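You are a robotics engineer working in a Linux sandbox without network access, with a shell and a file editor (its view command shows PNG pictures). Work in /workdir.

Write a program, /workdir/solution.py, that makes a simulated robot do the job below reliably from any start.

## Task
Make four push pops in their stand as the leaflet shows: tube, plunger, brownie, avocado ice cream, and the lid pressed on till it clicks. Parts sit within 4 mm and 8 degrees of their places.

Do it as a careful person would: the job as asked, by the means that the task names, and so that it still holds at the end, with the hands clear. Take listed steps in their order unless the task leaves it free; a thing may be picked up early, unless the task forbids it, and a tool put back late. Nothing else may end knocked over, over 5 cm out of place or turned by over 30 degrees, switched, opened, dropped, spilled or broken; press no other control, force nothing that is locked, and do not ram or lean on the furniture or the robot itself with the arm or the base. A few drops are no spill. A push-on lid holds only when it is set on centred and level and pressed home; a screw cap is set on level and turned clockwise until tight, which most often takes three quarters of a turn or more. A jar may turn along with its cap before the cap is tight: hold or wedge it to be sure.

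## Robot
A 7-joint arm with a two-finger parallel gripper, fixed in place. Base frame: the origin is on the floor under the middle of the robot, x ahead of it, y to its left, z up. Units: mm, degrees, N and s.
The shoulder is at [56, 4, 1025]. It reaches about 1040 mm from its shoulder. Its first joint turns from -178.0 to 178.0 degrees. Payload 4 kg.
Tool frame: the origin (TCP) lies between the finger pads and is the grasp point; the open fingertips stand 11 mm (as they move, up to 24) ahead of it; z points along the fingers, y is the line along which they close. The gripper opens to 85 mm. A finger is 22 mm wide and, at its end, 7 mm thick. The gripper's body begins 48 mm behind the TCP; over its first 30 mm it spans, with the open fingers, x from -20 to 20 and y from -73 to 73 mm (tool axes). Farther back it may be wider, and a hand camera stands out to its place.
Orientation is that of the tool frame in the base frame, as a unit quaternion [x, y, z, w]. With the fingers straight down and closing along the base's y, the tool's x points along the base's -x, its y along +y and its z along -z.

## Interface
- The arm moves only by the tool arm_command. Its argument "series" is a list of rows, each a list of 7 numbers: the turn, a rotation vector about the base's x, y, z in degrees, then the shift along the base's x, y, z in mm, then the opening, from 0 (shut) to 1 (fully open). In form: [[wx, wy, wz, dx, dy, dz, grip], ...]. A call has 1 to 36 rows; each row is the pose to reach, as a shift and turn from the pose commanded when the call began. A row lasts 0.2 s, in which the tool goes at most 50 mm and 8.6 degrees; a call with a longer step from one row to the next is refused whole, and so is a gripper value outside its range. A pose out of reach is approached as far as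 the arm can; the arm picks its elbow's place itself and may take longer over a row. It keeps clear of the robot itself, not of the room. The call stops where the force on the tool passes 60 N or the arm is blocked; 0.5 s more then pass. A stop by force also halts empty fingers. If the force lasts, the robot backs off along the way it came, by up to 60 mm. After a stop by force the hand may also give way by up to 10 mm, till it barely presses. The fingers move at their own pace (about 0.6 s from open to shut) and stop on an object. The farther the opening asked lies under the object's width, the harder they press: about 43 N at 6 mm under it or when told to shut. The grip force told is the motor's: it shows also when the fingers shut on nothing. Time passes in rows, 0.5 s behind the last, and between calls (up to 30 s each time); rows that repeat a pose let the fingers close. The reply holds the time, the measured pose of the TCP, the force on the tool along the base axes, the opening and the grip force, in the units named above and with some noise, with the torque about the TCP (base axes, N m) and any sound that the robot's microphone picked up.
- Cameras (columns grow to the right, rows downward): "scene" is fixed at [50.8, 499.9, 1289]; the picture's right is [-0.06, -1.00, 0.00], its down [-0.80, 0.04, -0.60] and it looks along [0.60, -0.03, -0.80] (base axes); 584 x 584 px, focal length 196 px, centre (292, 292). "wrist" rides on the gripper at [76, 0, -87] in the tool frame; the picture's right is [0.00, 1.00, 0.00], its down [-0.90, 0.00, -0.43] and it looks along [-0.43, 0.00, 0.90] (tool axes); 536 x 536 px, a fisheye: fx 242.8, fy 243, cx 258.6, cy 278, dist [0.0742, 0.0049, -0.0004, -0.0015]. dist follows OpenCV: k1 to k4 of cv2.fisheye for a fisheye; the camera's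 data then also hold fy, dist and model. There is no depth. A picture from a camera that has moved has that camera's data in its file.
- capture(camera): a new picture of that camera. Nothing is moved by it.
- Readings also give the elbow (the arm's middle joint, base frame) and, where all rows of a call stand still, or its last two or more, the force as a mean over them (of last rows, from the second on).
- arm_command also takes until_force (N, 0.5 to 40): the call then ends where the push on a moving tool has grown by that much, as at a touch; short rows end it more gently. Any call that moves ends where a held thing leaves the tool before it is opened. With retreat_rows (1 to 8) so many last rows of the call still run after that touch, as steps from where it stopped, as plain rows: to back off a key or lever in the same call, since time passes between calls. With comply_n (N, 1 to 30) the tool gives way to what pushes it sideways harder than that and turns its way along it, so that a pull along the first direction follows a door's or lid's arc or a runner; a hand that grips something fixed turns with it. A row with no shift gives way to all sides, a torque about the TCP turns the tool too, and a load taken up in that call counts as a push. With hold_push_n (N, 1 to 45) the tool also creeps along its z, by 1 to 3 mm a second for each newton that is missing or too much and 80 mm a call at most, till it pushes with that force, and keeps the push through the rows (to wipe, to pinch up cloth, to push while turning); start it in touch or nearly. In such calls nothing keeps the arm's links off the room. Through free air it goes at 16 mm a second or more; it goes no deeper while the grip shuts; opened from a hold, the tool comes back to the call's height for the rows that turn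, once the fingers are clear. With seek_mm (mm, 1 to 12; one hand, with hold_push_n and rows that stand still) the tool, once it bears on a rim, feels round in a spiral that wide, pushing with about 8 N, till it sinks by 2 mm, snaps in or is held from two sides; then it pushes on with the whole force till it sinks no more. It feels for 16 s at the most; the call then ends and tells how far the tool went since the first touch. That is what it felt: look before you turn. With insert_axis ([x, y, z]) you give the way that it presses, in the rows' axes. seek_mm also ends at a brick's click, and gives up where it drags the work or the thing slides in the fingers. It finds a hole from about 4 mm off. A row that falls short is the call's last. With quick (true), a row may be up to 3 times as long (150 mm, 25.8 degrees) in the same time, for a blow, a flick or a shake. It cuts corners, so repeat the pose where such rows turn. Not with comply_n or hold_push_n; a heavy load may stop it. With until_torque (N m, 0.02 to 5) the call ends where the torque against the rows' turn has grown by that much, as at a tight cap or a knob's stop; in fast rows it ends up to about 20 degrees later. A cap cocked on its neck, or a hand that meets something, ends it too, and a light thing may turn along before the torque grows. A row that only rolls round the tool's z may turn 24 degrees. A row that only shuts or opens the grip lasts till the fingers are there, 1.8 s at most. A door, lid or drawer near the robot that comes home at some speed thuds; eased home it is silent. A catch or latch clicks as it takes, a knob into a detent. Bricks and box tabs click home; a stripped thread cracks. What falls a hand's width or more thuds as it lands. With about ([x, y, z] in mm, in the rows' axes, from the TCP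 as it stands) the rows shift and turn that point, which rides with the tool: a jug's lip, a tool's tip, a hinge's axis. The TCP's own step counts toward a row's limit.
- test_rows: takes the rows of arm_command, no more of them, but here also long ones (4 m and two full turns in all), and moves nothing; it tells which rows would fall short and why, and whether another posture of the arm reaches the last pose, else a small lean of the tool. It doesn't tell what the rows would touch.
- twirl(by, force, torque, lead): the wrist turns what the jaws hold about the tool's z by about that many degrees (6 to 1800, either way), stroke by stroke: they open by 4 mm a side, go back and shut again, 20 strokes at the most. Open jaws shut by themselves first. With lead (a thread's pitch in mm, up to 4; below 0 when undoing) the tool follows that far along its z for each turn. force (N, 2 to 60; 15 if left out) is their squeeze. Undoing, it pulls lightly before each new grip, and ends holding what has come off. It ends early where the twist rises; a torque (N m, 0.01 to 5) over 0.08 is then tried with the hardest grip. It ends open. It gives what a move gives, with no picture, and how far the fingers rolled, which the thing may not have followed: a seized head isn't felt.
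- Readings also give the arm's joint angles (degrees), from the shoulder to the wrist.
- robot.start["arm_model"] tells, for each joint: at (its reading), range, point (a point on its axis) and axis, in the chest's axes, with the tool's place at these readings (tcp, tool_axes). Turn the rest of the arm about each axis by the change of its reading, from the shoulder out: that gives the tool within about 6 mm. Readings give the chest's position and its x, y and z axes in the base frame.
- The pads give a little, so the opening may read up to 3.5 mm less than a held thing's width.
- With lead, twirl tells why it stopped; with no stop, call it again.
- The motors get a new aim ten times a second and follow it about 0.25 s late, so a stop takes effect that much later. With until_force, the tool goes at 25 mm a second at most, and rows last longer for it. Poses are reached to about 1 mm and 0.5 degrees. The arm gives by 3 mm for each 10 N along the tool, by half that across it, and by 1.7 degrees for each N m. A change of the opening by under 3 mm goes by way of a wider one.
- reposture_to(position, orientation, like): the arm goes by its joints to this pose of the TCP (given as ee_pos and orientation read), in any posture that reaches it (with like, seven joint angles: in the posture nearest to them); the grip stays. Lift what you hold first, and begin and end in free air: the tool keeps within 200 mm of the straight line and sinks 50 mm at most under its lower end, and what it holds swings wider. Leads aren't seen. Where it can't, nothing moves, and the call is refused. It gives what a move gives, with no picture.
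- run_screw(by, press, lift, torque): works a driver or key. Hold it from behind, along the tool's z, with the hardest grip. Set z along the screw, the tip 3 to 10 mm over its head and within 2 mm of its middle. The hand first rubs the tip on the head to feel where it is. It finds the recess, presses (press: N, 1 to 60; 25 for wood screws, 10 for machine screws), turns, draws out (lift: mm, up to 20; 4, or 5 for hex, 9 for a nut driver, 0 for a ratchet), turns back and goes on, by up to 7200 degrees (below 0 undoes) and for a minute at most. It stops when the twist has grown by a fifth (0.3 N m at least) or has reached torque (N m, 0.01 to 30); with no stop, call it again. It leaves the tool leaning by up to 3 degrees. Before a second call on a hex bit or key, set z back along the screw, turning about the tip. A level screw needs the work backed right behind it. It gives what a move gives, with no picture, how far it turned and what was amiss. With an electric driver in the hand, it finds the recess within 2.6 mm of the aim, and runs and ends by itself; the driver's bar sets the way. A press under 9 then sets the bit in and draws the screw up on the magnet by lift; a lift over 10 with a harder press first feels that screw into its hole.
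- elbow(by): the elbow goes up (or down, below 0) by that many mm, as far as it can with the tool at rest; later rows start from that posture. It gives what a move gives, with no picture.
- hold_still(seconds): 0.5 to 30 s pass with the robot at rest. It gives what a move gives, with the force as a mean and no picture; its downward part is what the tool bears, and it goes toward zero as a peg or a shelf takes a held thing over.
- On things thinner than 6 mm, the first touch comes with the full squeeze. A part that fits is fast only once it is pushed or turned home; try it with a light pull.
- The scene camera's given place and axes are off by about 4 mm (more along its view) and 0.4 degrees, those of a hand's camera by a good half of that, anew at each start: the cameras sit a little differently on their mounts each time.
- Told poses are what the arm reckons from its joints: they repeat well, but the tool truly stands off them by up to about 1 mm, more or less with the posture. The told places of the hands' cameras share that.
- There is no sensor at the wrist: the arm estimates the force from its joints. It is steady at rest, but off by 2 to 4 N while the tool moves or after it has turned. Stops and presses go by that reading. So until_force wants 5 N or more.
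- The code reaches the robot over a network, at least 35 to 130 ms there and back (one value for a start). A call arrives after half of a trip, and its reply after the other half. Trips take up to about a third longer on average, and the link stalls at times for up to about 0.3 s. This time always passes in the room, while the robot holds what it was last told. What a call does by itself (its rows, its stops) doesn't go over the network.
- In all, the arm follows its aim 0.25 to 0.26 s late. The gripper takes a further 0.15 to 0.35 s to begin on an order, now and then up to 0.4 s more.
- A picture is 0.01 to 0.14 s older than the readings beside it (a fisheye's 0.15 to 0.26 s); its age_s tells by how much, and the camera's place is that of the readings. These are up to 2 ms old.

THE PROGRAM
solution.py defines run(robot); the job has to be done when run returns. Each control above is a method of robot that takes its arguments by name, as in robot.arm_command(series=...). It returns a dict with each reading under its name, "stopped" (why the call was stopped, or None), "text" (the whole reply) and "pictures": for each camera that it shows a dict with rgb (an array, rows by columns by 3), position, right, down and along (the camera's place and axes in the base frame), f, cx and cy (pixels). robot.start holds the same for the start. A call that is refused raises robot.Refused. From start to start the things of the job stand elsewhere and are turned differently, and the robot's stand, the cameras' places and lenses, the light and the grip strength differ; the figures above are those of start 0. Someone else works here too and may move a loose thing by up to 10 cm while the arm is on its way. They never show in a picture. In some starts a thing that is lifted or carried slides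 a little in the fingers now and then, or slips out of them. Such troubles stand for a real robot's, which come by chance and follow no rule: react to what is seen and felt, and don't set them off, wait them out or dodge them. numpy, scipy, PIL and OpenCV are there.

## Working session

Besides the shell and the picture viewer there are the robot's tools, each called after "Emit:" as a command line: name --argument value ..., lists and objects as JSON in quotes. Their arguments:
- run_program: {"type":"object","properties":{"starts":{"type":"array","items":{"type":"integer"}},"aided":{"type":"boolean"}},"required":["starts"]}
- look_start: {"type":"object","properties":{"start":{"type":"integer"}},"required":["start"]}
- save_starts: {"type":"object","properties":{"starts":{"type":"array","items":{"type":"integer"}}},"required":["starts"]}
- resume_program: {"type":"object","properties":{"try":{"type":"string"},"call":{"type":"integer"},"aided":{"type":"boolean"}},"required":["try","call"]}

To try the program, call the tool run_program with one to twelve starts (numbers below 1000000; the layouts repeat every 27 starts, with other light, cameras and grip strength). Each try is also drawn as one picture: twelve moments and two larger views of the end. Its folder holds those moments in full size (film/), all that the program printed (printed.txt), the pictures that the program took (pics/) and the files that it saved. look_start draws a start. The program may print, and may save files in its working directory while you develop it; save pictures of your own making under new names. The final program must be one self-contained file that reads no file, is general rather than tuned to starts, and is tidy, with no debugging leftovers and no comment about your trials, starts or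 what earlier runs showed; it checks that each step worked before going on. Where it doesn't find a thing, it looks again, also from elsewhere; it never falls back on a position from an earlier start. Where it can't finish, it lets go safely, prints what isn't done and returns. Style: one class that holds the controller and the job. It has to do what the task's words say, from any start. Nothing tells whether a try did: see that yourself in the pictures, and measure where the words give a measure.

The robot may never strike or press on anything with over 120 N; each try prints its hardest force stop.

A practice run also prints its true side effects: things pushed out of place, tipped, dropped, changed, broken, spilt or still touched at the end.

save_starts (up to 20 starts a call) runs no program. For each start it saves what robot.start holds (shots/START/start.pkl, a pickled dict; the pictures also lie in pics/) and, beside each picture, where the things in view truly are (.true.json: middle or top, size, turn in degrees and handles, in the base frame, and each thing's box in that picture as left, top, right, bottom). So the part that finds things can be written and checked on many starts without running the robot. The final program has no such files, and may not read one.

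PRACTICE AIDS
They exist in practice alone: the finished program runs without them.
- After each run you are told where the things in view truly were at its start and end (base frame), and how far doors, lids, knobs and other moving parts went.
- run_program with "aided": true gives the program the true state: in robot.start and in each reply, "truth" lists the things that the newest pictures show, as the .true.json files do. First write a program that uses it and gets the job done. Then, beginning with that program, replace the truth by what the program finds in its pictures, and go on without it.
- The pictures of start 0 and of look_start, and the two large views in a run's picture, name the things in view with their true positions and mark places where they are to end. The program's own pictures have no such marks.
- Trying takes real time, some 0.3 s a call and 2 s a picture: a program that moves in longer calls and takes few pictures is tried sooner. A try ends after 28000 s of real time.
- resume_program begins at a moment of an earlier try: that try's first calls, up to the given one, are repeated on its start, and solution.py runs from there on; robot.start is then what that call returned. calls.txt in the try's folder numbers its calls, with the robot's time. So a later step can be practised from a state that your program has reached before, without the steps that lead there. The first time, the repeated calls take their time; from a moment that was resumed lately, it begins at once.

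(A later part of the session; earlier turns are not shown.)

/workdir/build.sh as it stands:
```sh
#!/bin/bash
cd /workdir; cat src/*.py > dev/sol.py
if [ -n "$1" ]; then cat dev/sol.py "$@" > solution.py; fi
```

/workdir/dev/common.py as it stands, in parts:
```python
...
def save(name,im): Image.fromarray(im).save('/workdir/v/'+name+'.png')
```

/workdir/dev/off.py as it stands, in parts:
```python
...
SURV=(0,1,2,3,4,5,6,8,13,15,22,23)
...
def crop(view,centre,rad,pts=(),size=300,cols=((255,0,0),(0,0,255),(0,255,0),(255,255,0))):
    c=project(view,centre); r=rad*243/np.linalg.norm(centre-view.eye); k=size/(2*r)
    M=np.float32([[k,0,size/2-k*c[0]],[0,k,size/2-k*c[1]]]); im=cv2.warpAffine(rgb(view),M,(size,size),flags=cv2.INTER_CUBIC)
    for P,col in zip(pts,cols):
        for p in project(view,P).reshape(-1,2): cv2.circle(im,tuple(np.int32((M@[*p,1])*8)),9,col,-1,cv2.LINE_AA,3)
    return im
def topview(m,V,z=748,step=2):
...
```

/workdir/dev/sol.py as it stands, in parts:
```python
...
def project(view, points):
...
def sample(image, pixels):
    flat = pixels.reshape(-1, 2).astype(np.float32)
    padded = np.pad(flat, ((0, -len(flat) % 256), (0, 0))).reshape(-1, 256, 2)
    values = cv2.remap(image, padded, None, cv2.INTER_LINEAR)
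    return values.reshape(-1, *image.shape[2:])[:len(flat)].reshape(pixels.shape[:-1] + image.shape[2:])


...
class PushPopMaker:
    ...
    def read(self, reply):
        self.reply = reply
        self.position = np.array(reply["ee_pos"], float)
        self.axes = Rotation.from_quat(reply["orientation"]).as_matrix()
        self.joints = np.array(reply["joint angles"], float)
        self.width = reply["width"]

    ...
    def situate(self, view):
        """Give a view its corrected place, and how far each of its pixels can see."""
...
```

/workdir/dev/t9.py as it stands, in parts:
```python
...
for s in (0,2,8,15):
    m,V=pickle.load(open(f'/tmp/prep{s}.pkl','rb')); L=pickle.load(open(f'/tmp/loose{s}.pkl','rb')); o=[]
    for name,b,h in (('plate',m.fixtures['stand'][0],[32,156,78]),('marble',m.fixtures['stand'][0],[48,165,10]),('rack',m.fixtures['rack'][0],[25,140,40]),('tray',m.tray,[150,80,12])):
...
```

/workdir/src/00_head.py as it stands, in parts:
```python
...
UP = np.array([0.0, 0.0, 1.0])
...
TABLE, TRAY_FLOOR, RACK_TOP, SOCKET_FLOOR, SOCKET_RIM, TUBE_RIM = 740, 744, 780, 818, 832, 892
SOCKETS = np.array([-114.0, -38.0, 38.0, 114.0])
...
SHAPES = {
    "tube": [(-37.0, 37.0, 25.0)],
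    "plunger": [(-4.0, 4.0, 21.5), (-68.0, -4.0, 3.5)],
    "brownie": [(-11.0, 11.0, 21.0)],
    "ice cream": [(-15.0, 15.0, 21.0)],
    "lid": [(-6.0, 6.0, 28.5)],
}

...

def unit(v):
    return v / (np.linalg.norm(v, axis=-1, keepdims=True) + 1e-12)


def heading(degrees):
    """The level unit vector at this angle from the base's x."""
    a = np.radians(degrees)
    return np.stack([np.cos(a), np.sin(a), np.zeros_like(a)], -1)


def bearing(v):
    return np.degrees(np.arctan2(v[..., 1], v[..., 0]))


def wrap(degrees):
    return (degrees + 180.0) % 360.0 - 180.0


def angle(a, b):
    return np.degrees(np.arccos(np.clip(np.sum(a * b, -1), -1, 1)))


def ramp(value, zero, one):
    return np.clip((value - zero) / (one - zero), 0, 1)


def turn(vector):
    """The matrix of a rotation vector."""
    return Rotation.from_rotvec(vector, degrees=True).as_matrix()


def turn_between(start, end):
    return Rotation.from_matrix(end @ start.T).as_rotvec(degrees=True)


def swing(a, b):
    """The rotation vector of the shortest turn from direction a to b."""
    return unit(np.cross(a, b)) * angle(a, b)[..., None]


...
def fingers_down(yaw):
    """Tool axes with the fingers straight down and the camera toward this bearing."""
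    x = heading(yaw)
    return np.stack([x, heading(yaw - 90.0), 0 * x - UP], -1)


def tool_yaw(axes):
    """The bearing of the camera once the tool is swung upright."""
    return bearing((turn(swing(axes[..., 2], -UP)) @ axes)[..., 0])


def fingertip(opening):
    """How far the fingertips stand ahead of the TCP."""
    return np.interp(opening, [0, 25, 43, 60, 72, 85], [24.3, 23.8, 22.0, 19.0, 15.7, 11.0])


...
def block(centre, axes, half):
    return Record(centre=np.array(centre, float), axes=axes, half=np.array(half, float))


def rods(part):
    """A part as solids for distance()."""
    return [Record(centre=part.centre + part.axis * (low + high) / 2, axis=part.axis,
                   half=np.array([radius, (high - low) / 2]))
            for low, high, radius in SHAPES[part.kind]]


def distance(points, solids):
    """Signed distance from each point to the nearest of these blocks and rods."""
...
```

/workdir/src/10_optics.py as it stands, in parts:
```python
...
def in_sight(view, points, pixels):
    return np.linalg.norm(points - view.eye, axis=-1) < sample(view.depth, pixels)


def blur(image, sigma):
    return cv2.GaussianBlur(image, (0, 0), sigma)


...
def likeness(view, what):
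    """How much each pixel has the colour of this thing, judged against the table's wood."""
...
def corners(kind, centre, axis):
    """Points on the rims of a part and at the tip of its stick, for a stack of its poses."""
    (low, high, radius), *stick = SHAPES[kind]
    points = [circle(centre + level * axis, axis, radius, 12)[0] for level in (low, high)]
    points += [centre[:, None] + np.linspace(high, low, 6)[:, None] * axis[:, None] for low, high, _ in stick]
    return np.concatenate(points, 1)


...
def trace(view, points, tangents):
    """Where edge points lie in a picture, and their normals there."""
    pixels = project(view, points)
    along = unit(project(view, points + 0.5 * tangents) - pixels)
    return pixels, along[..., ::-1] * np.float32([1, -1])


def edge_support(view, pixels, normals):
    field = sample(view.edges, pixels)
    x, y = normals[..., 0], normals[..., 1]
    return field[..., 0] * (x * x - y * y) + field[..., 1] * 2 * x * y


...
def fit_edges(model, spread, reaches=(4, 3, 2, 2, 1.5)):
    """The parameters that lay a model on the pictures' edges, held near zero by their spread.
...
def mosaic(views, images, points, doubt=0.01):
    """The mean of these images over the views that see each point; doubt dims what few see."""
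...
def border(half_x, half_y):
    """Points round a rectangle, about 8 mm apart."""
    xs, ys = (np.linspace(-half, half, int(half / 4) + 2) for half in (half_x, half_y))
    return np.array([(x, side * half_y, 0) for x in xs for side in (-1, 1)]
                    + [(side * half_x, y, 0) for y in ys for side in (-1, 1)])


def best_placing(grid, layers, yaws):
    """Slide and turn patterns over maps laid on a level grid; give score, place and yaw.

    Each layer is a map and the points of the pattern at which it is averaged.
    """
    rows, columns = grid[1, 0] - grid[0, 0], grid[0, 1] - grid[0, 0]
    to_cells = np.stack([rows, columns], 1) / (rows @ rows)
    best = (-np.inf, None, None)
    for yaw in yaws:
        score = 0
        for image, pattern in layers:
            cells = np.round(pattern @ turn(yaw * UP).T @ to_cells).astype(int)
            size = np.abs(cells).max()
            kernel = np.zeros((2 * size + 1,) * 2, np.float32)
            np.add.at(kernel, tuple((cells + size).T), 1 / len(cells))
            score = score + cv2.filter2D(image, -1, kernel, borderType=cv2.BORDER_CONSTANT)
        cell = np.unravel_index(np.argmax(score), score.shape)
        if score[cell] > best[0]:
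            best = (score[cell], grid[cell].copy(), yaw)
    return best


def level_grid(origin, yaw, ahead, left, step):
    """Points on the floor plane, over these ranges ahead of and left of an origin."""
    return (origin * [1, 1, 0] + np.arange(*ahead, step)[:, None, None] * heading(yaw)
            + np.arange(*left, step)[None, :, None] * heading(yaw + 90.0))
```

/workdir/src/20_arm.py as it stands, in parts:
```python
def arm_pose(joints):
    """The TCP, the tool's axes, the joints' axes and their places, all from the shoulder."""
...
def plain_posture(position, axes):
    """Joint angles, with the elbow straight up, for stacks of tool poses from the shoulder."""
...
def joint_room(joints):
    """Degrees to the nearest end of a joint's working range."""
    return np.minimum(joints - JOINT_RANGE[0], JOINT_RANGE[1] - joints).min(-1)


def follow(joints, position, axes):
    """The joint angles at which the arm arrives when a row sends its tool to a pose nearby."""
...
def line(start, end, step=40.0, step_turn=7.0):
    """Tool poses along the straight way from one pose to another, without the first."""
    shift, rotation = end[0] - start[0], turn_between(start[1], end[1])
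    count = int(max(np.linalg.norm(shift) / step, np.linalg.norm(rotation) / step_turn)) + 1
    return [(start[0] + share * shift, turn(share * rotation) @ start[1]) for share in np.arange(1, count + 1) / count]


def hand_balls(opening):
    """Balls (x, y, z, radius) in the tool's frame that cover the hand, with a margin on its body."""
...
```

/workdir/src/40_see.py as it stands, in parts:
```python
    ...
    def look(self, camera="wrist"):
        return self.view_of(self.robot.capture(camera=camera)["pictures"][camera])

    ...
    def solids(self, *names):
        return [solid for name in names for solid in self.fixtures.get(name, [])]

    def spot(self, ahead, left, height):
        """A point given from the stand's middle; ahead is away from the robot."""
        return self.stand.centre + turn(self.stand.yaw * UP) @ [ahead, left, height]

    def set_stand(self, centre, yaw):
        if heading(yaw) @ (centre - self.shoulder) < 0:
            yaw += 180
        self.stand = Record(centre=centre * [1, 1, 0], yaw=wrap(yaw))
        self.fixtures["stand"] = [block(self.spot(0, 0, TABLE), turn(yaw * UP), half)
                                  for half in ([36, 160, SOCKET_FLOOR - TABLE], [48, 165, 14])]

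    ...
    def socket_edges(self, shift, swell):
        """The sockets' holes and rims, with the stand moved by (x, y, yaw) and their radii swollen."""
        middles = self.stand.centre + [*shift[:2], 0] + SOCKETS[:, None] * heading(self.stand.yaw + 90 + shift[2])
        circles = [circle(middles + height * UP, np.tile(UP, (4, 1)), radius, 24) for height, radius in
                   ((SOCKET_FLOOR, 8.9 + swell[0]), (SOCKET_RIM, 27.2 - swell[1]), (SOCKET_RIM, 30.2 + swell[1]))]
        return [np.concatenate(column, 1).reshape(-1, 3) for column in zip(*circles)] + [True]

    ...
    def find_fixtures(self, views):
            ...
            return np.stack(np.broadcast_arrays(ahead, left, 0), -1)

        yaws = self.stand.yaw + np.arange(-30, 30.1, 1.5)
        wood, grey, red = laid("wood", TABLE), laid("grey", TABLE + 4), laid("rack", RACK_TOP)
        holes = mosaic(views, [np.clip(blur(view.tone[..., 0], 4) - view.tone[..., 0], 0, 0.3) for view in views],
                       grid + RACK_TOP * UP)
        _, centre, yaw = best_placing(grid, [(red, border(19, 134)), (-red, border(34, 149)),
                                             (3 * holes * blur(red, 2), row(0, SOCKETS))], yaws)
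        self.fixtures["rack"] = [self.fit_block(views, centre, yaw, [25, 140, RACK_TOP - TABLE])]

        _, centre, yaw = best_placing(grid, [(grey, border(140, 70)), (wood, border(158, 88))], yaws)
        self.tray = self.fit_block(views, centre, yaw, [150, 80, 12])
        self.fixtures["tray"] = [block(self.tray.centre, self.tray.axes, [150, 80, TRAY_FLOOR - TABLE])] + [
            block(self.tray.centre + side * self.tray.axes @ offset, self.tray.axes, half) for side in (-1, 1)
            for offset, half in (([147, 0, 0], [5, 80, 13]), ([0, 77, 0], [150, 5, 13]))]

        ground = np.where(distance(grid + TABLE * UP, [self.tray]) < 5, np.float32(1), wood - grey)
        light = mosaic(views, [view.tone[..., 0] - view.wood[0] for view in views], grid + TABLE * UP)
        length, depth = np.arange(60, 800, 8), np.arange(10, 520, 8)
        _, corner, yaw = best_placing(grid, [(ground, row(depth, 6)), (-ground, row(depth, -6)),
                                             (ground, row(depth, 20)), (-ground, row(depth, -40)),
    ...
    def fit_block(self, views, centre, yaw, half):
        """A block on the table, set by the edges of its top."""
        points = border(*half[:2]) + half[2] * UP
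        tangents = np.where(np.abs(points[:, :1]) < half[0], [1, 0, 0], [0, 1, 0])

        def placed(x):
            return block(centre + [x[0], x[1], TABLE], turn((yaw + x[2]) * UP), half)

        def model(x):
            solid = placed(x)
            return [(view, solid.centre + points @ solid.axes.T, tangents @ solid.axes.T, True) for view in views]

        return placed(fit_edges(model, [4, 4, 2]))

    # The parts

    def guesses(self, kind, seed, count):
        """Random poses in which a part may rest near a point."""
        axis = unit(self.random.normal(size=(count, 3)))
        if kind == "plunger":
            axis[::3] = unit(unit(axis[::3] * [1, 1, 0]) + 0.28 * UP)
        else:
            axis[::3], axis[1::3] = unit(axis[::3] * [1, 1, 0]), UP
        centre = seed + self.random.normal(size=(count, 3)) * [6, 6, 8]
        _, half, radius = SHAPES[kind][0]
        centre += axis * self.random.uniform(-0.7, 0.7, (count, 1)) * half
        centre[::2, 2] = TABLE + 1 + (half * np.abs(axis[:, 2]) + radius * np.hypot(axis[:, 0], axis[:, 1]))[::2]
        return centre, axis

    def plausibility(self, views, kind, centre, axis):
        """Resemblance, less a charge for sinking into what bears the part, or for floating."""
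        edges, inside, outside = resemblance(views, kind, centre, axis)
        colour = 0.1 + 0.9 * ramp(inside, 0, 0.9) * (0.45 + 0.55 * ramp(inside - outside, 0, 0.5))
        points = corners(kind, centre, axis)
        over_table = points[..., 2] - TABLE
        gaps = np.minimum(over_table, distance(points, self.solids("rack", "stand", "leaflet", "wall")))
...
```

View /workdir/v/a.png

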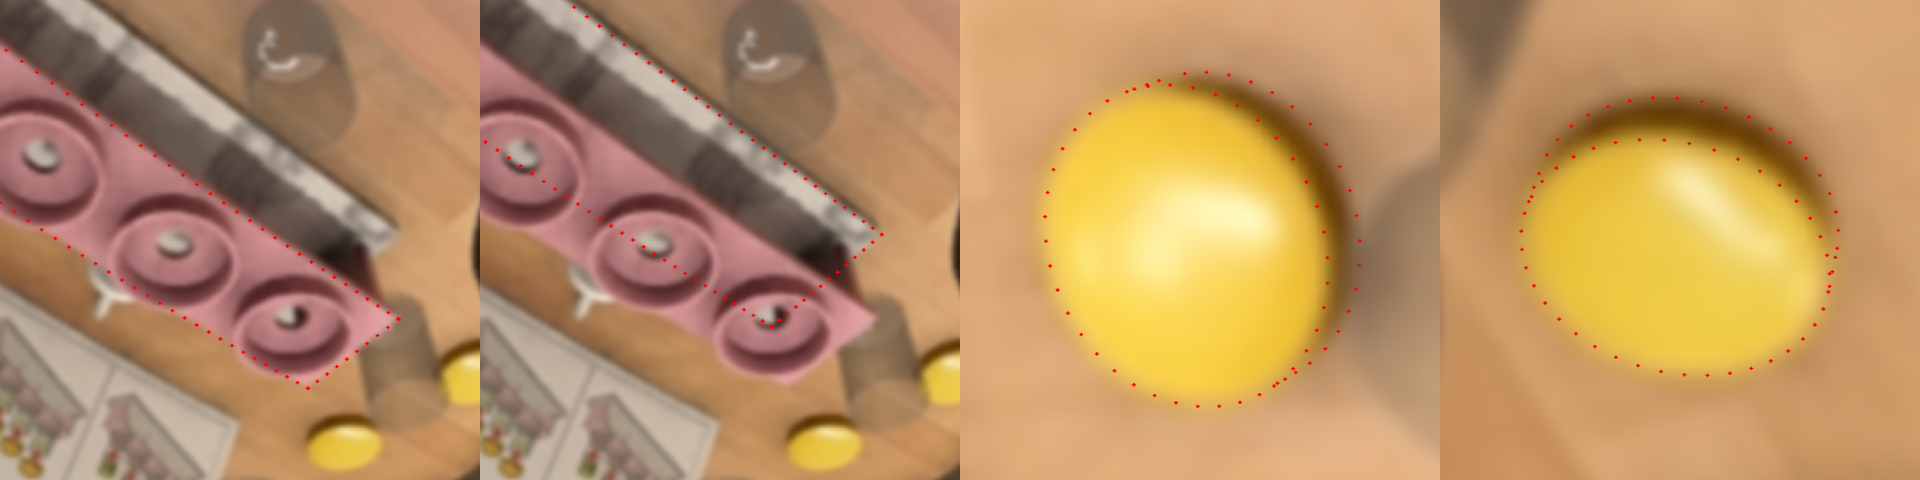

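View /workdir/v/b.png

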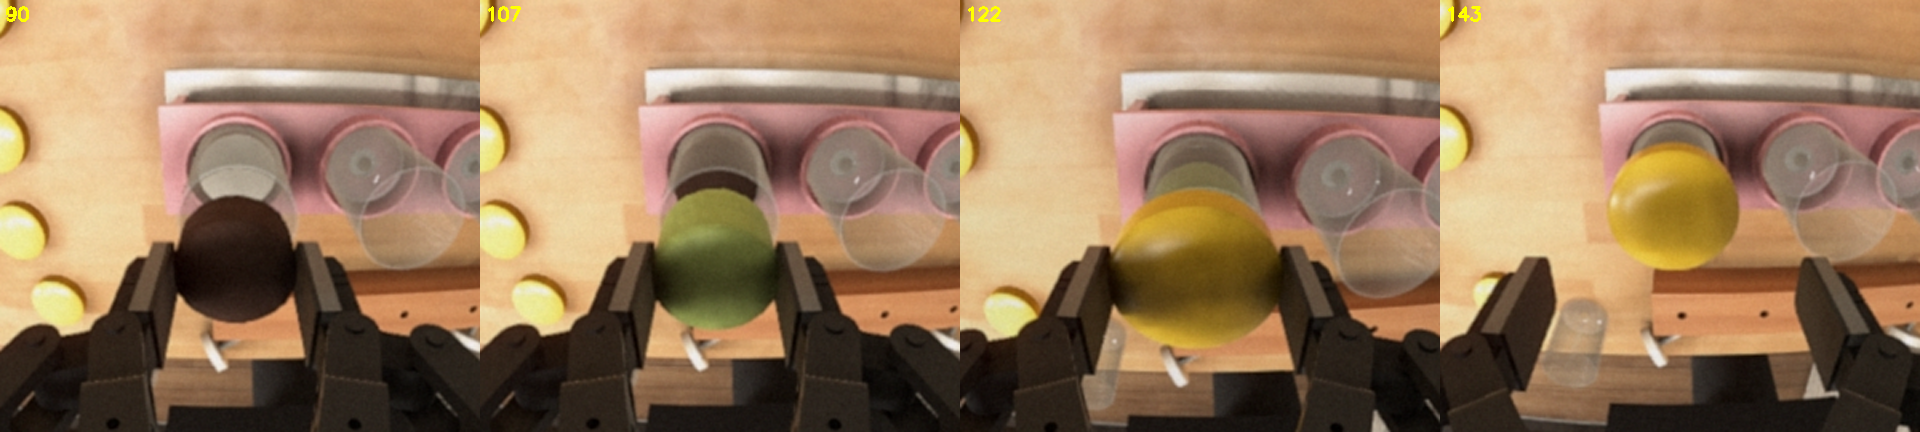

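```bash
cd /workdir && python - <<'E'
p='src/00_head.py'; s=open(p).read()
s=s.replace('"lid": [(-6.0, 6.0, 28.5)],\n}','''"lid": [(-5.5, 5.5, 28.5)],
}
# The height of each part's centre in a finished push pop, in the order of assembly.
SEATS = {"tube": 855.0, "plunger": 829.0, "brownie": 844.0, "ice cream": 870.0, "lid": 886.5}
# How far along a part's axis, from its centre, the fingers reach.
FINGER_LEVELS = {"tube": 14.0, "plunger": -7.0, "brownie": -5.0, "ice cream": -4.0, "lid": -2.5}
# The height of the TCP between places, and how far over a place it stops to look.
TRAVEL, HOVER = 1005.0, 75.0''')
s=s.replace('''def unit(v)''','''class Setback(Exception):
    """A step did not go as planned."""


def unit(v)''') if False else s
open(p,'w').write(s)
p='src/40_see.py'; s=open(p).read()
s=s.replace("([36, 160, SOCKET_FLOOR - TABLE], [48, 165, 14])","([34, 158, SOCKET_FLOOR - TABLE], [48, 165, 14])").replace("[25, 140, RACK_TOP - TABLE]","[24, 140, RACK_TOP - TABLE]")
s=s.replace('''        points = border(*half[:2]) + half[2] * UP
        tangents = np.where(np.abs(points[:, :1]) < half[0], [1, 0, 0], [0, 1, 0])

        def placed(x):
            return block(centre + [x[0], x[1], TABLE], turn((yaw + x[2]) * UP), half)

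        def model(x):
            solid = placed(x)
            return [(view, solid.centre + points @ solid.axes.T, tangents @ solid.axes.T, True) for view in views]

        return placed(fit_edges(model, [4, 4, 2]))
''','''        def placed(x):
            return block(centre + [x[0], x[1], TABLE], turn((yaw + x[2]) * UP), half)

        return placed(fit_edges(lambda x: [(view, *top_edges(placed(x)), True) for view in views], [4, 4, 2]))

    def find_clutter(self, views):
        """Put posts over whatever else stands on the table."""
        grid = level_grid(self.stand.centre, self.stand.yaw, (-300, 400), (-420, 640), 4)
        known = self.solids("stand", "rack", "tray", "leaflet", "wall") + [s for part in self.loose for s in rods(part)]
        unknown = (distance(grid + (TABLE + 10) * UP, known) > 22) & (self.table_margin(grid) > 10)
        self.fixtures["clutter"] = []
        other = [1 - likeness(view, "wood") for view in views]
        filled = blur(mosaic(views, other, grid + (TABLE + 15) * UP, doubt=0.05), 2) > 0.8
        for place in grid[::5, ::5][(filled & unknown)[::5, ::5]]:
            if distance(place + (RACK_TOP + 30) * UP, known) > 15:
                self.fixtures["clutter"].append(Record(centre=place + TABLE * UP, axis=UP, half=np.array([22.0, 80.0])))

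    def table_margin(self, points):
        return (self.table.half - np.abs((points - self.table.centre) @ self.table.axes))[..., :2].min(-1)

    def stand_shift(self, view):
        """How far the stand seems shifted in this view, and how well its edges then fit."""
        plate, rims = top_edges(self.fixtures["stand"][0]), self.socket_edges(np.zeros(3), np.zeros(2))
        shown = np.concatenate([np.arange(72) >= (48 if parts else 0) for parts in self.seated])
        points, tangents = (np.vstack([plate[index], rims[index][shown]]) for index in (0, 1))
        shift = fit_edges(lambda x: [(view, points + x, tangents, True)], [2, 2, 0.5], (3, 2, 1.5, 1.5))
        pixels, normals = trace(view, points + shift, tangents)
        seen = in_sight(view, points + shift, pixels)
        return shift, edge_support(view, pixels, normals)[seen].sum() / (seen.sum() + 1)
''')
open(p,'w').write(s)
p='src/10_optics.py'; s=open(p).read()
s=s.replace('''def best_placing''','''def top_edges(solid):
    """Points and tangents round the top of a block."""
    points = border(*solid.half[:2]) + solid.half[2] * UP
    tangents = np.where(np.abs(points[:, :1]) < solid.half[0], [1, 0, 0], [0, 1, 0])
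    return solid.centre + points @ solid.axes.T, tangents @ solid.axes.T


def best_placing''')
open(p,'w').write(s)
E
cat >> src/20_arm.py <<'E'
def raised(pose, height):
    """A tool pose lifted without moving it along the line on which the fingers close."""
    closing = pose[1][..., 1]
    return pose[0] + height * unit(UP - closing[..., 2:] * closing), pose[1]


def carried(part, pose):
    """A part given in the tool's frame, in the base frame."""
    return Record(kind=part.kind, centre=pose[0] + pose[1] @ part.centre, axis=pose[1] @ part.axis)


def in_tool(part, pose):
    return Record(kind=part.kind, centre=(part.centre - pose[0]) @ pose[1], axis=part.axis @ pose[1])


def grips(part, by_stick):
    """The width of a part, and tool poses that close across it, by their lean and their yaw."""
    width = 2 * SHAPES[part.kind][by_stick][2]
    lean, yaw = np.meshgrid(LEANS, np.arange(0, 360, 7.5) + bearing(part.axis), indexing="ij")
    axes = turn(swing(UP, unit(part.axis + 1e-6))) @ fingers_down(yaw) @ turn(lean[..., None] * [0, 1, 0])
    aside = 0 * lean if by_stick else np.clip(lean / 9, -5, 5)
    over_corner = 6 * np.cos(np.radians(lean)) + (11 - np.abs(aside)) * np.abs(np.sin(np.radians(lean)))
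    level = 0 * lean - 22 if by_stick else FINGER_LEVELS[part.kind] + np.maximum(over_corner, 6)
    pinch = np.stack([-aside, 0 * lean, 0 * lean + fingertip(width) - 6], -1)
    return width, part.centre + level[..., None] * part.axis - (axes @ pinch[..., None])[..., 0], axes


E
python - <<'E'
p='/workdir/src/00_head.py'; s=open(p).read()
s=s.replace('''    """The matrix of a rotation vector."""
    return Rotation.from_rotvec(vector, degrees=True).as_matrix()''','''    """The matrices of rotation vectors."""
    return Rotation.from_rotvec(np.reshape(vector, (-1, 3)), degrees=True).as_matrix().reshape(*np.shape(vector), 3)''')
s=s.replace("# The height of the TCP between","# The angles between the fingers and a part's axis at which grips are tried.\nLEANS = np.arange(-175.0, 181.0, 5.0)\n# The height of the TCP between")
open(p,'w').write(s)
E
cat > src/50_move.py <<'E'
    # Moving

    def send(self, poses, **options):
        """Take the tool through these poses; False if it was stopped or fell short."""
        for first in range(0, len(poses), 36):
            batch = poses[first:first + 36]
            rows = [[*turn_between(self.aim[1], axes), *(position - self.aim[0]), self.opening / 85]
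                    for position, axes in batch]
            self.read(self.robot.arm_command(series=np.array(rows).tolist(), **options))
            if self.reply["stopped"] or "out of reach" in self.reply["text"]:
                self.aim = (self.position, self.axes)
                return False
            self.aim = batch[-1]
        return True

    def move(self, *poses, step=40.0, **options):
        return self.send([row for start, end in zip((self.aim,) + poses, poses) for row in line(start, end, step)], **options)

    def set_opening(self, opening):
        if opening != self.opening:
            self.opening = float(np.clip(opening, 0, 85))
            self.send([self.aim])

    def hub(self, position, yaw, height=TRAVEL):
        """A pose in free air near this one, fingers down, that the arm reaches in its plain posture."""
        position = position * [1, 1, 0] + height * UP
        for _ in range(4):
            for name, direction in (("wall", self.stand.yaw + 90), ("leaflet", self.stand.yaw + 180)):
                position = position + max(0, 135 - distance(position, self.solids(name))) * heading(direction)
            out = (position - self.shoulder) * [1, 1, 0]
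            position = position - out + unit(out) * np.clip(np.linalg.norm(out), 270, 640 - 0.5 * (height - TRAVEL))
        return position, fingers_down(bearing(out) + np.clip(wrap(yaw - bearing(out)), -165, 165))

    def travel(self, hub):
        """Go by the joints from one pose in free air to another."""
        posture = plain_posture(hub[0] - self.shoulder, hub[1])
        if np.abs(posture - self.joints).max() < 2:
            return self.move(hub)
        try:
            self.read(self.robot.reposture_to(position=hub[0].tolist(), like=posture.tolist(),
                                              orientation=Rotation.from_matrix(hub[1]).as_quat().tolist()))
        except self.robot.Refused:
            way = [arm_pose(self.joints + (posture - self.joints) * share) for share in np.linspace(0.1, 1, 10)]
            return self.move(*[(position + self.shoulder, axes) for position, axes, _, _ in way])
        self.aim = (self.position, self.axes) if self.reply["stopped"] else hub
        return not self.reply["stopped"]

    def look_from(self, hub):
        self.travel(hub)
        return self.look()

    # Planning

    def obstacles(self, but=None):
        parts = [part for part in self.loose + sum(self.seated, []) if part is not but]
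        rims = [Record(centre=self.spot(0, left, SOCKET_FLOOR), axis=UP, half=np.array([30.0, 14.0])) for left in SOCKETS]
        column = Record(centre=self.shoulder, axis=UP, half=np.array([60.0, 400.0]))
        column.centre = column.centre - 340 * UP
        return self.solids(*self.fixtures) + rims + [column] + [solid for part in parts for solid in rods(part)]

    def clearance(self, position, axes, balls, obstacles):
        """The least gap between balls that ride with the tool and the obstacles, for a stack of poses."""
        points = position[:, None] + balls[:, :3] @ np.swapaxes(axes, 1, 2)
        gaps = np.full(points.shape[:2], 50.0)
        for solid in obstacles:
            reach = np.abs(solid.axes) @ solid.half if len(solid.half) == 3 else solid.half[0] + np.abs(solid.axis) * solid.half[1]
            if np.all(np.abs(position - solid.centre).min(0) < reach + 400):
                near = points[..., 2] - balls[:, 3] < solid.centre[2] + reach[2] + 15
                gaps[near] = np.minimum(gaps[near], distance(points[near], [solid]) - np.broadcast_to(balls[:, 3], near.shape)[near])
        return gaps.min(1)

    def options(self, part, by_stick, play, lift=None):
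        """Every grip on a part with its cost, infinite where the hand has no room or the arm no reach.

        The fingers are to open by the play; with a lift, their lowest corner is brought to that height.
        """
        width, position, axes = grips(part, by_stick)
        tips = position[..., 2] + fingertip(width) * axes[..., 2, 2] - 11 * np.abs(axes[..., 2, 0])
        if lift is not None:
            position = position + (lift - tips)[..., None] * UP
        tilt, roll = angle(axes[..., 2], -UP), 90 - angle(axes[..., 1], UP)
        room = np.minimum(*(joint_room(plain_posture(position + height * UP - self.shoulder, axes)) for height in (0, HOVER)))
        usable = (tilt < 81) & (np.abs(roll) < 35) & (room > 0)
        cost = np.full(tilt.shape, np.inf)
        if usable.any():
            balls = np.vstack([hand_balls(width + play), hand_balls(width)[:10]])
            floor = TRAY_FLOOR if distance(part.centre * [1, 1, 0] + TABLE * UP, [self.tray]) < 0 else TABLE
            low = (position[usable][:, 2:] + axes[usable][:, 2] @ balls[:, :3].T - balls[:, 3]).min(1) - floor
            gap = self.clearance(position[usable], axes[usable], balls, self.obstacles(part.beside))
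            comfort = (0.6 * (tilt / 45) ** 2 + 0.5 * (roll / 15) ** 2 + ramp(room, 14, 0) ** 2)[usable]
            cost[usable] = np.where((gap > 1.5) & (low > 1.9), comfort + 2 * ramp(gap, 12, 1.5) ** 3, np.inf)
        return Record(part=part, width=width, play=play, position=position, axes=axes, cost=cost)

    def route(self, pose, held, but):
        """Poses that lead from a hub to where the tool hovers over this pose, or None."""
        obstacles = self.obstacles(but)
        part = corners(held.kind, held.centre[None], held.axis[None])[0]
        balls = np.vstack([hand_balls(85), np.c_[part, np.full(len(part), 4)]])
        hover = raised(pose, HOVER)
        hub = self.hub(pose[0] - 100 * pose[1][:, 2], tool_yaw(pose[1]))
        for ways in ([hub, hover], [hub, raised(pose, 130), hover], [hub, raised(pose, 190), hover]):
            steps = [step for start, end in zip(ways, ways[1:]) for step in line(start, end, 15)]
            if self.clearance(*map(np.array, zip(*steps)), balls, obstacles).min() < 4:
                continue
            joints = plain_posture(hub[0] - self.shoulder, hub[1])
            for position, axes in steps[::2] + line(hover, pose):
                joints = follow(joints, position - self.shoulder, axes)
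                elbow = arm_pose(joints)[3][3] + self.shoulder
                if joint_room(joints) < -2 or distance(elbow, self.solids("wall")) < 85:
                    break
            else:
                return ways
        return None

    def pair(self, pick, put, limit=np.inf):
        """The cheapest grip that serves both to pick a part up and to put it down, with its routes."""
        for _ in range(120):
            totals = pick.cost.min(1) + put.cost.min(1)
            lean = np.argmin(totals)
            if totals[lean] >= limit:
                break
            ends = []
            for end in (pick, put):
                yaw = np.argmin(end.cost[lean])
                pose = end.position[lean, yaw], end.axes[lean, yaw]
                held = ends[0].held if ends else in_tool(pick.part, pose)
                route = self.route(pose, held, pick.part.beside)
                if route is None:
                    end.cost[lean, yaw] = np.inf
                    break
                ends.append(Record(part=end.part, pose=pose, route=route, held=held, width=end.width, play=end.play))
            else:
                return Record(cost=totals[lean], pick=ends[0], put=ends[1])
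        return None

    def pick_options(self, part, by_stick=False):
        """Grips on a loose part, with the fingers well open or, failing room for that, barely."""
        part = Record(**vars(part), beside=part)
        wide, narrow = (self.options(part, by_stick, play) for play in (14, 7))
        narrow.cost += 0.7
        return wide, narrow

    def put_options(self, kind, socket):
        """Grips with which a part can be put in its place; what goes in a tube is let go over its rim."""
        tube = self.seated[socket][0] if self.seated[socket] else None
        centre = tube.centre + 37 * tube.axis if tube else self.spot(0, SOCKETS[socket], 0)
        part = Record(kind=kind, centre=centre * [1, 1, 0] + SEATS[kind] * UP, axis=UP, beside=tube)
        put = self.options(part, False, 9, None if kind in ("tube", "lid") else TUBE_RIM + 2)
        put.cost += (LEANS[:, None] / (25 if kind == "lid" else 45)) ** 2
        return put

    def plan(self, parts, puts):
        """The cheapest way to take one of these parts to one of these places."""
        best = None
        picks = [pick for part in parts for pick in self.pick_options(part)]
        ways = [(pick, socket) for pick in picks for socket in puts]
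        for pick, socket in sorted(ways, key=lambda way: np.min(way[0].cost.min(1) + puts[way[1]].cost.min(1))):
            plan = self.pair(pick, puts[socket], best.cost if best else np.inf)
            if plan:
                best, plan.socket = plan, socket
        return best

E
./build.sh; cd dev; export OMP_NUM_THREADS=1 OPENBLAS_NUM_THREADS=1; cat > t10.py <<'E'
from off import *
from multiprocessing import Pool
def f(s):
    cv2.setNumThreads(1)
    m,V=pickle.load(open(f'/tmp/prep{s}.pkl','rb')); m.loose=pickle.load(open(f'/tmp/loose{s}.pkl','rb')); m.set_stand(m.stand.centre,m.stand.yaw)
    m.fixtures['tray']=m.fixtures['tray'][1:]
    for p in m.loose:
        if p.kind!='plunger': p.axis=UP; h=SHAPES[p.kind][0][1]; p.centre[2]=max(p.centre[2],h+(744 if distance(p.centre*[1,1,0]+740*UP,[m.tray])<0 else 740))
    m.find_clutter(V); im=topview(m,V); out=f'{s:2} {len(m.fixtures["clutter"])}'; t=time.time()
    for n,kind in enumerate(SEATS):
        out+=' | '
        for _ in range(4):
            free=[k for k in range(4) if len(m.seated[k])==n]; parts=[p for p in m.loose if p.kind==kind]
            pl=m.plan(parts,{k:m.put_options(kind,k) for k in free})
            k=pl.socket if pl else free[0]; p=pl.pick.part.beside if pl else (parts+[None])[0]
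            out+=' %.1f/%.0f'%(pl.cost,np.degrees(np.arctan2(pl.pick.held.axis[0],-pl.pick.held.axis[2]))) if pl else ' XX'
            m.loose=[q for q in m.loose if q is not p]; m.seated[k].append(Record(kind=kind,centre=m.spot(0,SOCKETS[k],SEATS[kind]),axis=UP))
    print(out,round(time.time()-t),flush=True); return im
save('a',grid(Pool(2).map(f,SURV),3))
E
sed -i 's/known = self.solids("stand", "rack", "tray", "leaflet", "wall") + /known = self.solids("stand", "rack", "leaflet", "wall") + [self.tray] + /' ../src/40_see.py
python - <<'E'
p='/workdir/src/40_see.py'; s=open(p).read()
s=s.replace("[block(self.tray.centre, self.tray.axes, [150, 80, TRAY_FLOOR - TABLE])] + [","[")
open(p,'w').write(s)
E
../build.sh; python t10.py 2>&1 | tail -20
```

```text
 0 46 |  0.0/-0 0.0/-0 0.0/-0 1.6/-35 |  2.7/-50 3.2/60 1.9/40 XX |  0.0/0 0.1/-5 1.1/-20 1.2/20 |  0.0/-0 0.4/-20 0.4/-20 1.7/-20 |  0.0/-0 0.0/-0 0.0/-0 0.3/-10 49
 2 49 |  0.0/-0 0.0/-0 0.0/0 0.2/-10 |  0.5/-20 3.5/-65 6.2/-75 XX |  0.0/-0 0.0/-0 0.2/-15 XX |  0.0/0 0.1/-5 0.2/-10 XX |  0.0/-0 0.0/-0 0.0/-0 0.1/-5 55
 1 50 |  0.0/0 0.0/-0 0.0/-0 0.0/-0 |  1.9/-45 XX XX XX |  0.0/-0 0.0/0 1.1/-25 XX |  0.0/-0 0.4/-15 0.7/-25 0.9/15 |  0.0/-0 0.0/-0 0.0/-0 4.2/-30 53
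 3 49 |  0.0/-0 0.0/-0 0.0/0 0.3/-15 |  0.0/0 6.4/65 XX XX |  0.0/-0 0.0/-0 0.0/0 1.7/-30 |  0.0/-0 0.0/0 0.8/-20 XX |  0.0/-0 0.0/-0 0.0/-0 0.1/-5 49
 6 60 |  0.0/-0 0.0/-0 0.0/5 0.1/5 |  1.3/30 2.2/-40 XX XX |  0.0/0 0.0/5 0.1/10 2.0/40 |  0.0/-0 0.0/5 XX XX |  0.0/-0 0.0/-0 0.1/5 1.0/20 43
 4 49 |  0.0/-0 0.0/-0 0.1/-5 0.8/-25 |  0.3/-15 1.3/25 XX XX |  0.0/-0 0.0/0 0.0/0 0.7/-5 |  0.0/-5 0.4/-20 0.5/-20 0.7/-25 |  0.0/-0 0.0/-0 0.1/-5 0.9/-15 48
 8 50 |  0.0/-0 0.0/-0 0.0/-0 0.1/-10 |  0.0/-0 XX XX XX |  0.0/0 0.0/-5 0.1/5 0.7/-25 |  0.2/-5 0.2/-15 0.7/-20 0.8/-10 |  0.0/-0 0.0/-0 0.3/-5 1.3/-20 48
 5 42 |  0.0/-0 0.0/-0 0.0/-0 0.9/-20 |  0.0/-0 0.0/-0 0.4/15 XX |  0.0/-0 0.0/-0 0.8/-25 XX |  0.0/-0 0.0/0 0.5/-20 0.7/-25 |  0.0/-0 0.0/-0 0.0/-0 0.0/-0 53
13 51 |  0.0/-0 0.0/-0 0.0/-0 0.1/-10 |  0.0/-0 XX XX XX |  0.0/-0 0.0/0 0.1/10 0.2/-10 |  0.0/-0 0.0/-0 0.2/10 0.3/10 |  0.0/-0 0.0/-0 0.0/-0 0.0/-0 60
22 46 |  0.0/-0 0.0/-0 0.0/-0 1.0/-30 |  6.7/-80 XX XX XX |  0.0/0 0.1/-10 XX XX |  0.0/-0 0.0/-0 0.2/-15 0.4/15 |  0.0/-0 0.0/-0 0.0/-0 0.0/-0 54
23 45 |  0.0/-0 0.0/-0 0.2/-10 0.9/-25 |  0.0/-0 3.9/45 5.6/-75 7.8/-75 |  0.0/-0 0.0/-0 0.7/-20 0.8/-15 |  0.0/-0 0.3/-15 0.6/-20 0.6/-20 |  0.0/-0 0.0/0 0.1/-5 1.1/-15 45
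15 47 |  0.0/-0 0.0/-0 0.0/-0 0.0/-0 |  0.0/0 3.8/60 8.4/70 XX |  0.0/-0 0.0/5 0.3/-10 0.4/-20 |  0.0/-0 0.0/-0 0.1/-5 0.4/-20 |  0.0/-0 0.0/-0 0.1/-5 0.4/10 51
```

```bash
cd /workdir/dev; export OMP_NUM_THREADS=1 OPENBLAS_NUM_THREADS=1; cat >> off.py <<'E'
def why(m,p,by_stick=False,play=7,maxlean=80):
    w,pos,ax=grips(p,by_stick); tilt=angle(ax[...,2],-UP); roll=90-angle(ax[...,1],UP)
    room=np.minimum(*(joint_room(plain_posture(pos+h*UP-m.shoulder,ax)) for h in(0,HOVER)))
    ok=(tilt<81)&(abs(roll)<35)&(abs(LEANS)[:,None]<=maxlean); b=np.vstack([hand_balls(w+play),hand_balls(w)[:10]])
    G={k:m.clearance(pos[ok],ax[ok],b,v) for k,v in {**m.fixtures,'parts':[s for q in m.loose+sum(m.seated,[]) if q is not p for s in rods(q)]}.items()}
    G['floor']=np.where((pos[ok][:,2:]+ax[ok][:,2]@b[:,:3].T-b[:,3]).min(1)-740>1.9,50,-3); G['room']=room[ok]+1.5
    A=np.array(list(G.values())); i=np.argmax(A.min(0)); lean=(LEANS[:,None]+0*tilt)[ok][i]
    return f"{p.kind} {((p.centre-m.stand.centre)@turn(m.stand.yaw*UP)).round()} r{np.linalg.norm((p.centre-m.shoulder)[:2]):.0f} lean {lean} tilt {tilt[ok][i]:.0f} "+str({k:round(float(v[i]),1) for k,v in G.items() if v[i]<5})
E
cat > t11.py <<'E'
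from off import *
for s in (1,2,3,5,22,8,13):
    m,V=pickle.load(open(f'/tmp/prep{s}.pkl','rb')); m.loose=pickle.load(open(f'/tmp/loose{s}.pkl','rb')); m.set_stand(m.stand.centre,m.stand.yaw); m.fixtures['tray']=m.fixtures['tray'][1:]
    for p in m.loose:
        if p.kind!='plunger': p.axis=UP; h=SHAPES[p.kind][0][1]; p.centre[2]=max(p.centre[2],h+(744 if distance(p.centre*[1,1,0]+740*UP,[m.tray])<0 else 740))
    for kind in list(SEATS)[:4]:
        puts={k:m.put_options(kind,k) for k in (1,2)}
        for p in m.loose:
            if p.kind==kind and not m.plan([p],puts): print(s,why(m,p))
        m.loose=[p for p in m.loose if p.kind!=kind]
        for k in range(4): m.seated[k].append(Record(kind=kind,centre=m.spot(0,SOCKETS[k],SEATS[kind]),axis=UP))
E
python t11.py
```

```text
1 plunger [-111.  -55.  761.] r444 lean -60.0 tilt 30 {'rack': -2.9, 'parts': 4.3, 'floor': -3.0}
1 plunger [-129.  171.  761.] r434 lean -40.0 tilt 42 {'rack': -2.9, 'floor': -3.0}
1 plunger [-223.   49.  760.] r320 lean 55.0 tilt 21 {'rack': 1.2, 'room': 3.9}
1 brownie [-137. -408.  751.] r606 lean 55.0 tilt 55 {'wall': -0.6, 'parts': 0.6}
2 plunger [-65.  35. 761.] r361 lean -80.0 tilt 23 {'stand': 4.2}
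2 brownie [-162. -401.  751.] r523 lean 55.0 tilt 55 {}
2 ice cream [ 224. -303.  755.] r740 lean 50.0 tilt 50 {'wall': 2.5, 'leaflet': 3.1}
3 plunger [-65. -71. 762.] r491 lean -80.0 tilt 5 {'stand': 3.1, 'parts': -8.7}
3 plunger [-72.  81. 762.] r420 lean -80.0 tilt 23 {}
3 ice cream [-112. -403.  755.] r703 lean -25.0 tilt 25 {'wall': 4.0, 'parts': 2.3}
5 plunger [-83. 126. 761.] r459 lean -65.0 tilt 18 {'stand': -8.6, 'rack': -8.8, 'parts': -2.2}
5 brownie [ 202. -273.  751.] r835 lean 50.0 tilt 50 {'wall': 1.5, 'leaflet': 0.5}
22 plunger [ 75. 104. 762.] r586 lean -80.0 tilt 23 {}
22 plunger [-203.   33.  762.] r298 lean -70.0 tilt 28 {'rack': -0.3}
22 plunger [-111.  140.  761.] r423 lean -65.0 tilt 23 {'rack': -2.4, 'parts': 1.2}
22 plunger [-215.  -20.  763.] r277 lean -45.0 tilt 38 {'rack': -3.7, 'parts': -2.1, 'floor': -3.0, 'room': -0.9}
22 brownie [  11. -396.  751.] r614 lean -25.0 tilt 25 {}
22 brownie [-162. -392.  751.] r479 lean -45.0 tilt 45 {'tray': 1.6, 'wall': 0.9, 'parts': 0.9}
8 plunger [-219.   84.  760.] r195 lean -80.0 tilt 5 {'rack': -5.8, 'room': -5.6}
8 plunger [-64.  66. 761.] r339 lean 80.0 tilt 9 {'stand': -3.7, 'parts': -17.9}
8 plunger [-214.  152.  760.] r168 lean -80.0 tilt 15 {'rack': 0.4, 'parts': -0.0, 'room': -2.0}
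13 plunger [-83.  56. 762.] r391 lean -80.0 tilt 7 {'stand': -14.2, 'rack': -11.7, 'parts': -11.2}
13 plunger [-188.  -92.  761.] r308 lean -80.0 tilt 30 {'rack': -8.5, 'floor': -3.0, 'room': -4.8}
13 plunger [ -69. -144.  761.] r438 lean -80.0 tilt 30 {'stand': -1.7, 'floor': -3.0}
```

```bash
cd /workdir/dev; export OMP_NUM_THREADS=1 OPENBLAS_NUM_THREADS=1; cat > t12.py <<'E'
from off import *
ims=[]
for s in (0,1,2,8,13):
    m,V=pickle.load(open(f'/tmp/prep{s}.pkl','rb')); c=m.table.centre-m.table.axes@m.table.half; sc=[]
    ds=np.arange(0,60,1.)
    for d in ds:
        P=c+np.arange(0,500,2.)[:,None,None]*m.table.axes[:,0]+np.arange(40,220,2.)[None,:,None]*UP-d*m.table.axes[:,1]; I=[];S=[]
        for v in (V[0],V[4],V[5],V[6]):
            px=project(v,P); a=sample(v.tone[...,0],px); I.append(blur(a,1)-blur(a,6)); S.append(cv2.erode(np.uint8(in_sight(v,P,px)),np.ones((21,21)))>0)
        r=[np.corrcoef(I[i][S[i]&S[j]],I[j][S[i]&S[j]])[0,1] for i in range(4) for j in range(i) if (S[i]&S[j]).sum()>2000]; sc.append(np.mean(r))
    print(s,ds[np.argmax(sc)],max(sc))
    b=m.fixtures['leaflet'][0]; P=b.centre+(np.c_[np.full(len(border(220,160)),-70),border(220,160)[:,:2]])@b.axes.T
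    if s in(0,8): ims+=[crop(V[i],b.centre+b.axes@[-70,y,-100],200,[P],480) for i,y in((5,-200),(2,200))]
save('a',grid(ims,4))
E
python t12.py
```

```text
0 21.0 0.9006421656614859
1 20.0 0.8589273672797088
2 21.0 0.8993878177633684
8 21.0 0.9018527030092208
13 21.0 0.8685645132848964
```

View /workdir/v/a.png

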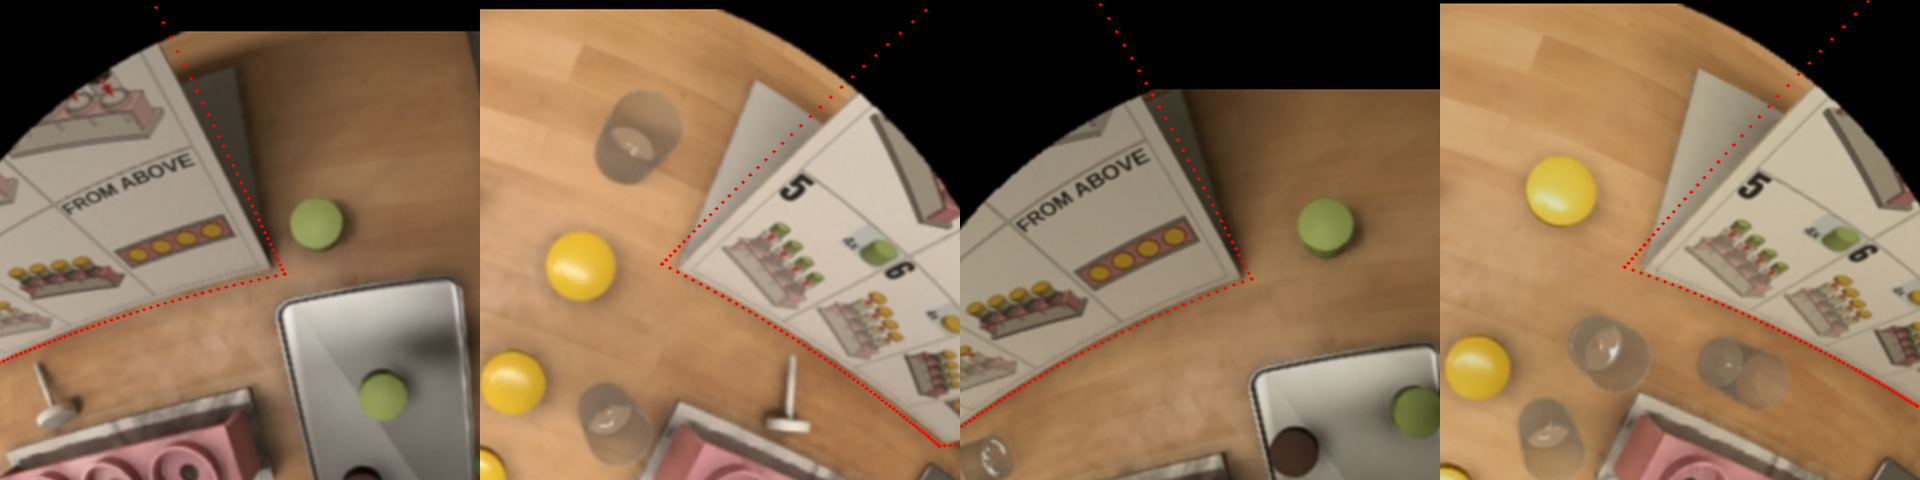

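```bash
cd /workdir/dev; export OMP_NUM_THREADS=1 OPENBLAS_NUM_THREADS=1; cat > t12.py <<'E'
from off import *
for s in (0,1,2,8,13,22):
    m,V=pickle.load(open(f'/tmp/prep{s}.pkl','rb')); b=m.fixtures.pop('leaflet')[0]; foot=b.centre-b.axes@[70,0,155]; yaw=bearing(b.axes[:,0])
    for v in V: m.situate(v)
    def placed(x):
        ax=turn((yaw+x[2])*UP)@turn([0,27+x[3]-90,0]); return block(foot+[x[0],x[1],0]+ax[:,0]*150,ax,[150,211+x[4],0])
    x=fit_edges(lambda x:[(v,*top_edges(placed(x)),True) for v in V],[5,5,2,3,5],(8,6,5,4,3,2,2)); print(s,np.r_[x[:2],0]@turn(yaw*UP),x[2:])
E
python t12.py
```

```text
0 [ 2.43 -1.58  0.  ] [ 0.79  1.07 -0.82]
1 [-0.5  -2.58  0.  ] [ 0.33  1.44 -0.24]
2 [ 1.25 -0.19  0.  ] [ 0.37  1.22 -0.47]
8 [ 0.52 -3.36  0.  ] [ 0.13  0.96 -0.46]
13 [-1.21  0.69  0.  ] [ 1.06  1.34 -0.55]
22 [-0.99  0.47  0.  ] [-0.58  1.21 -0.58]
```

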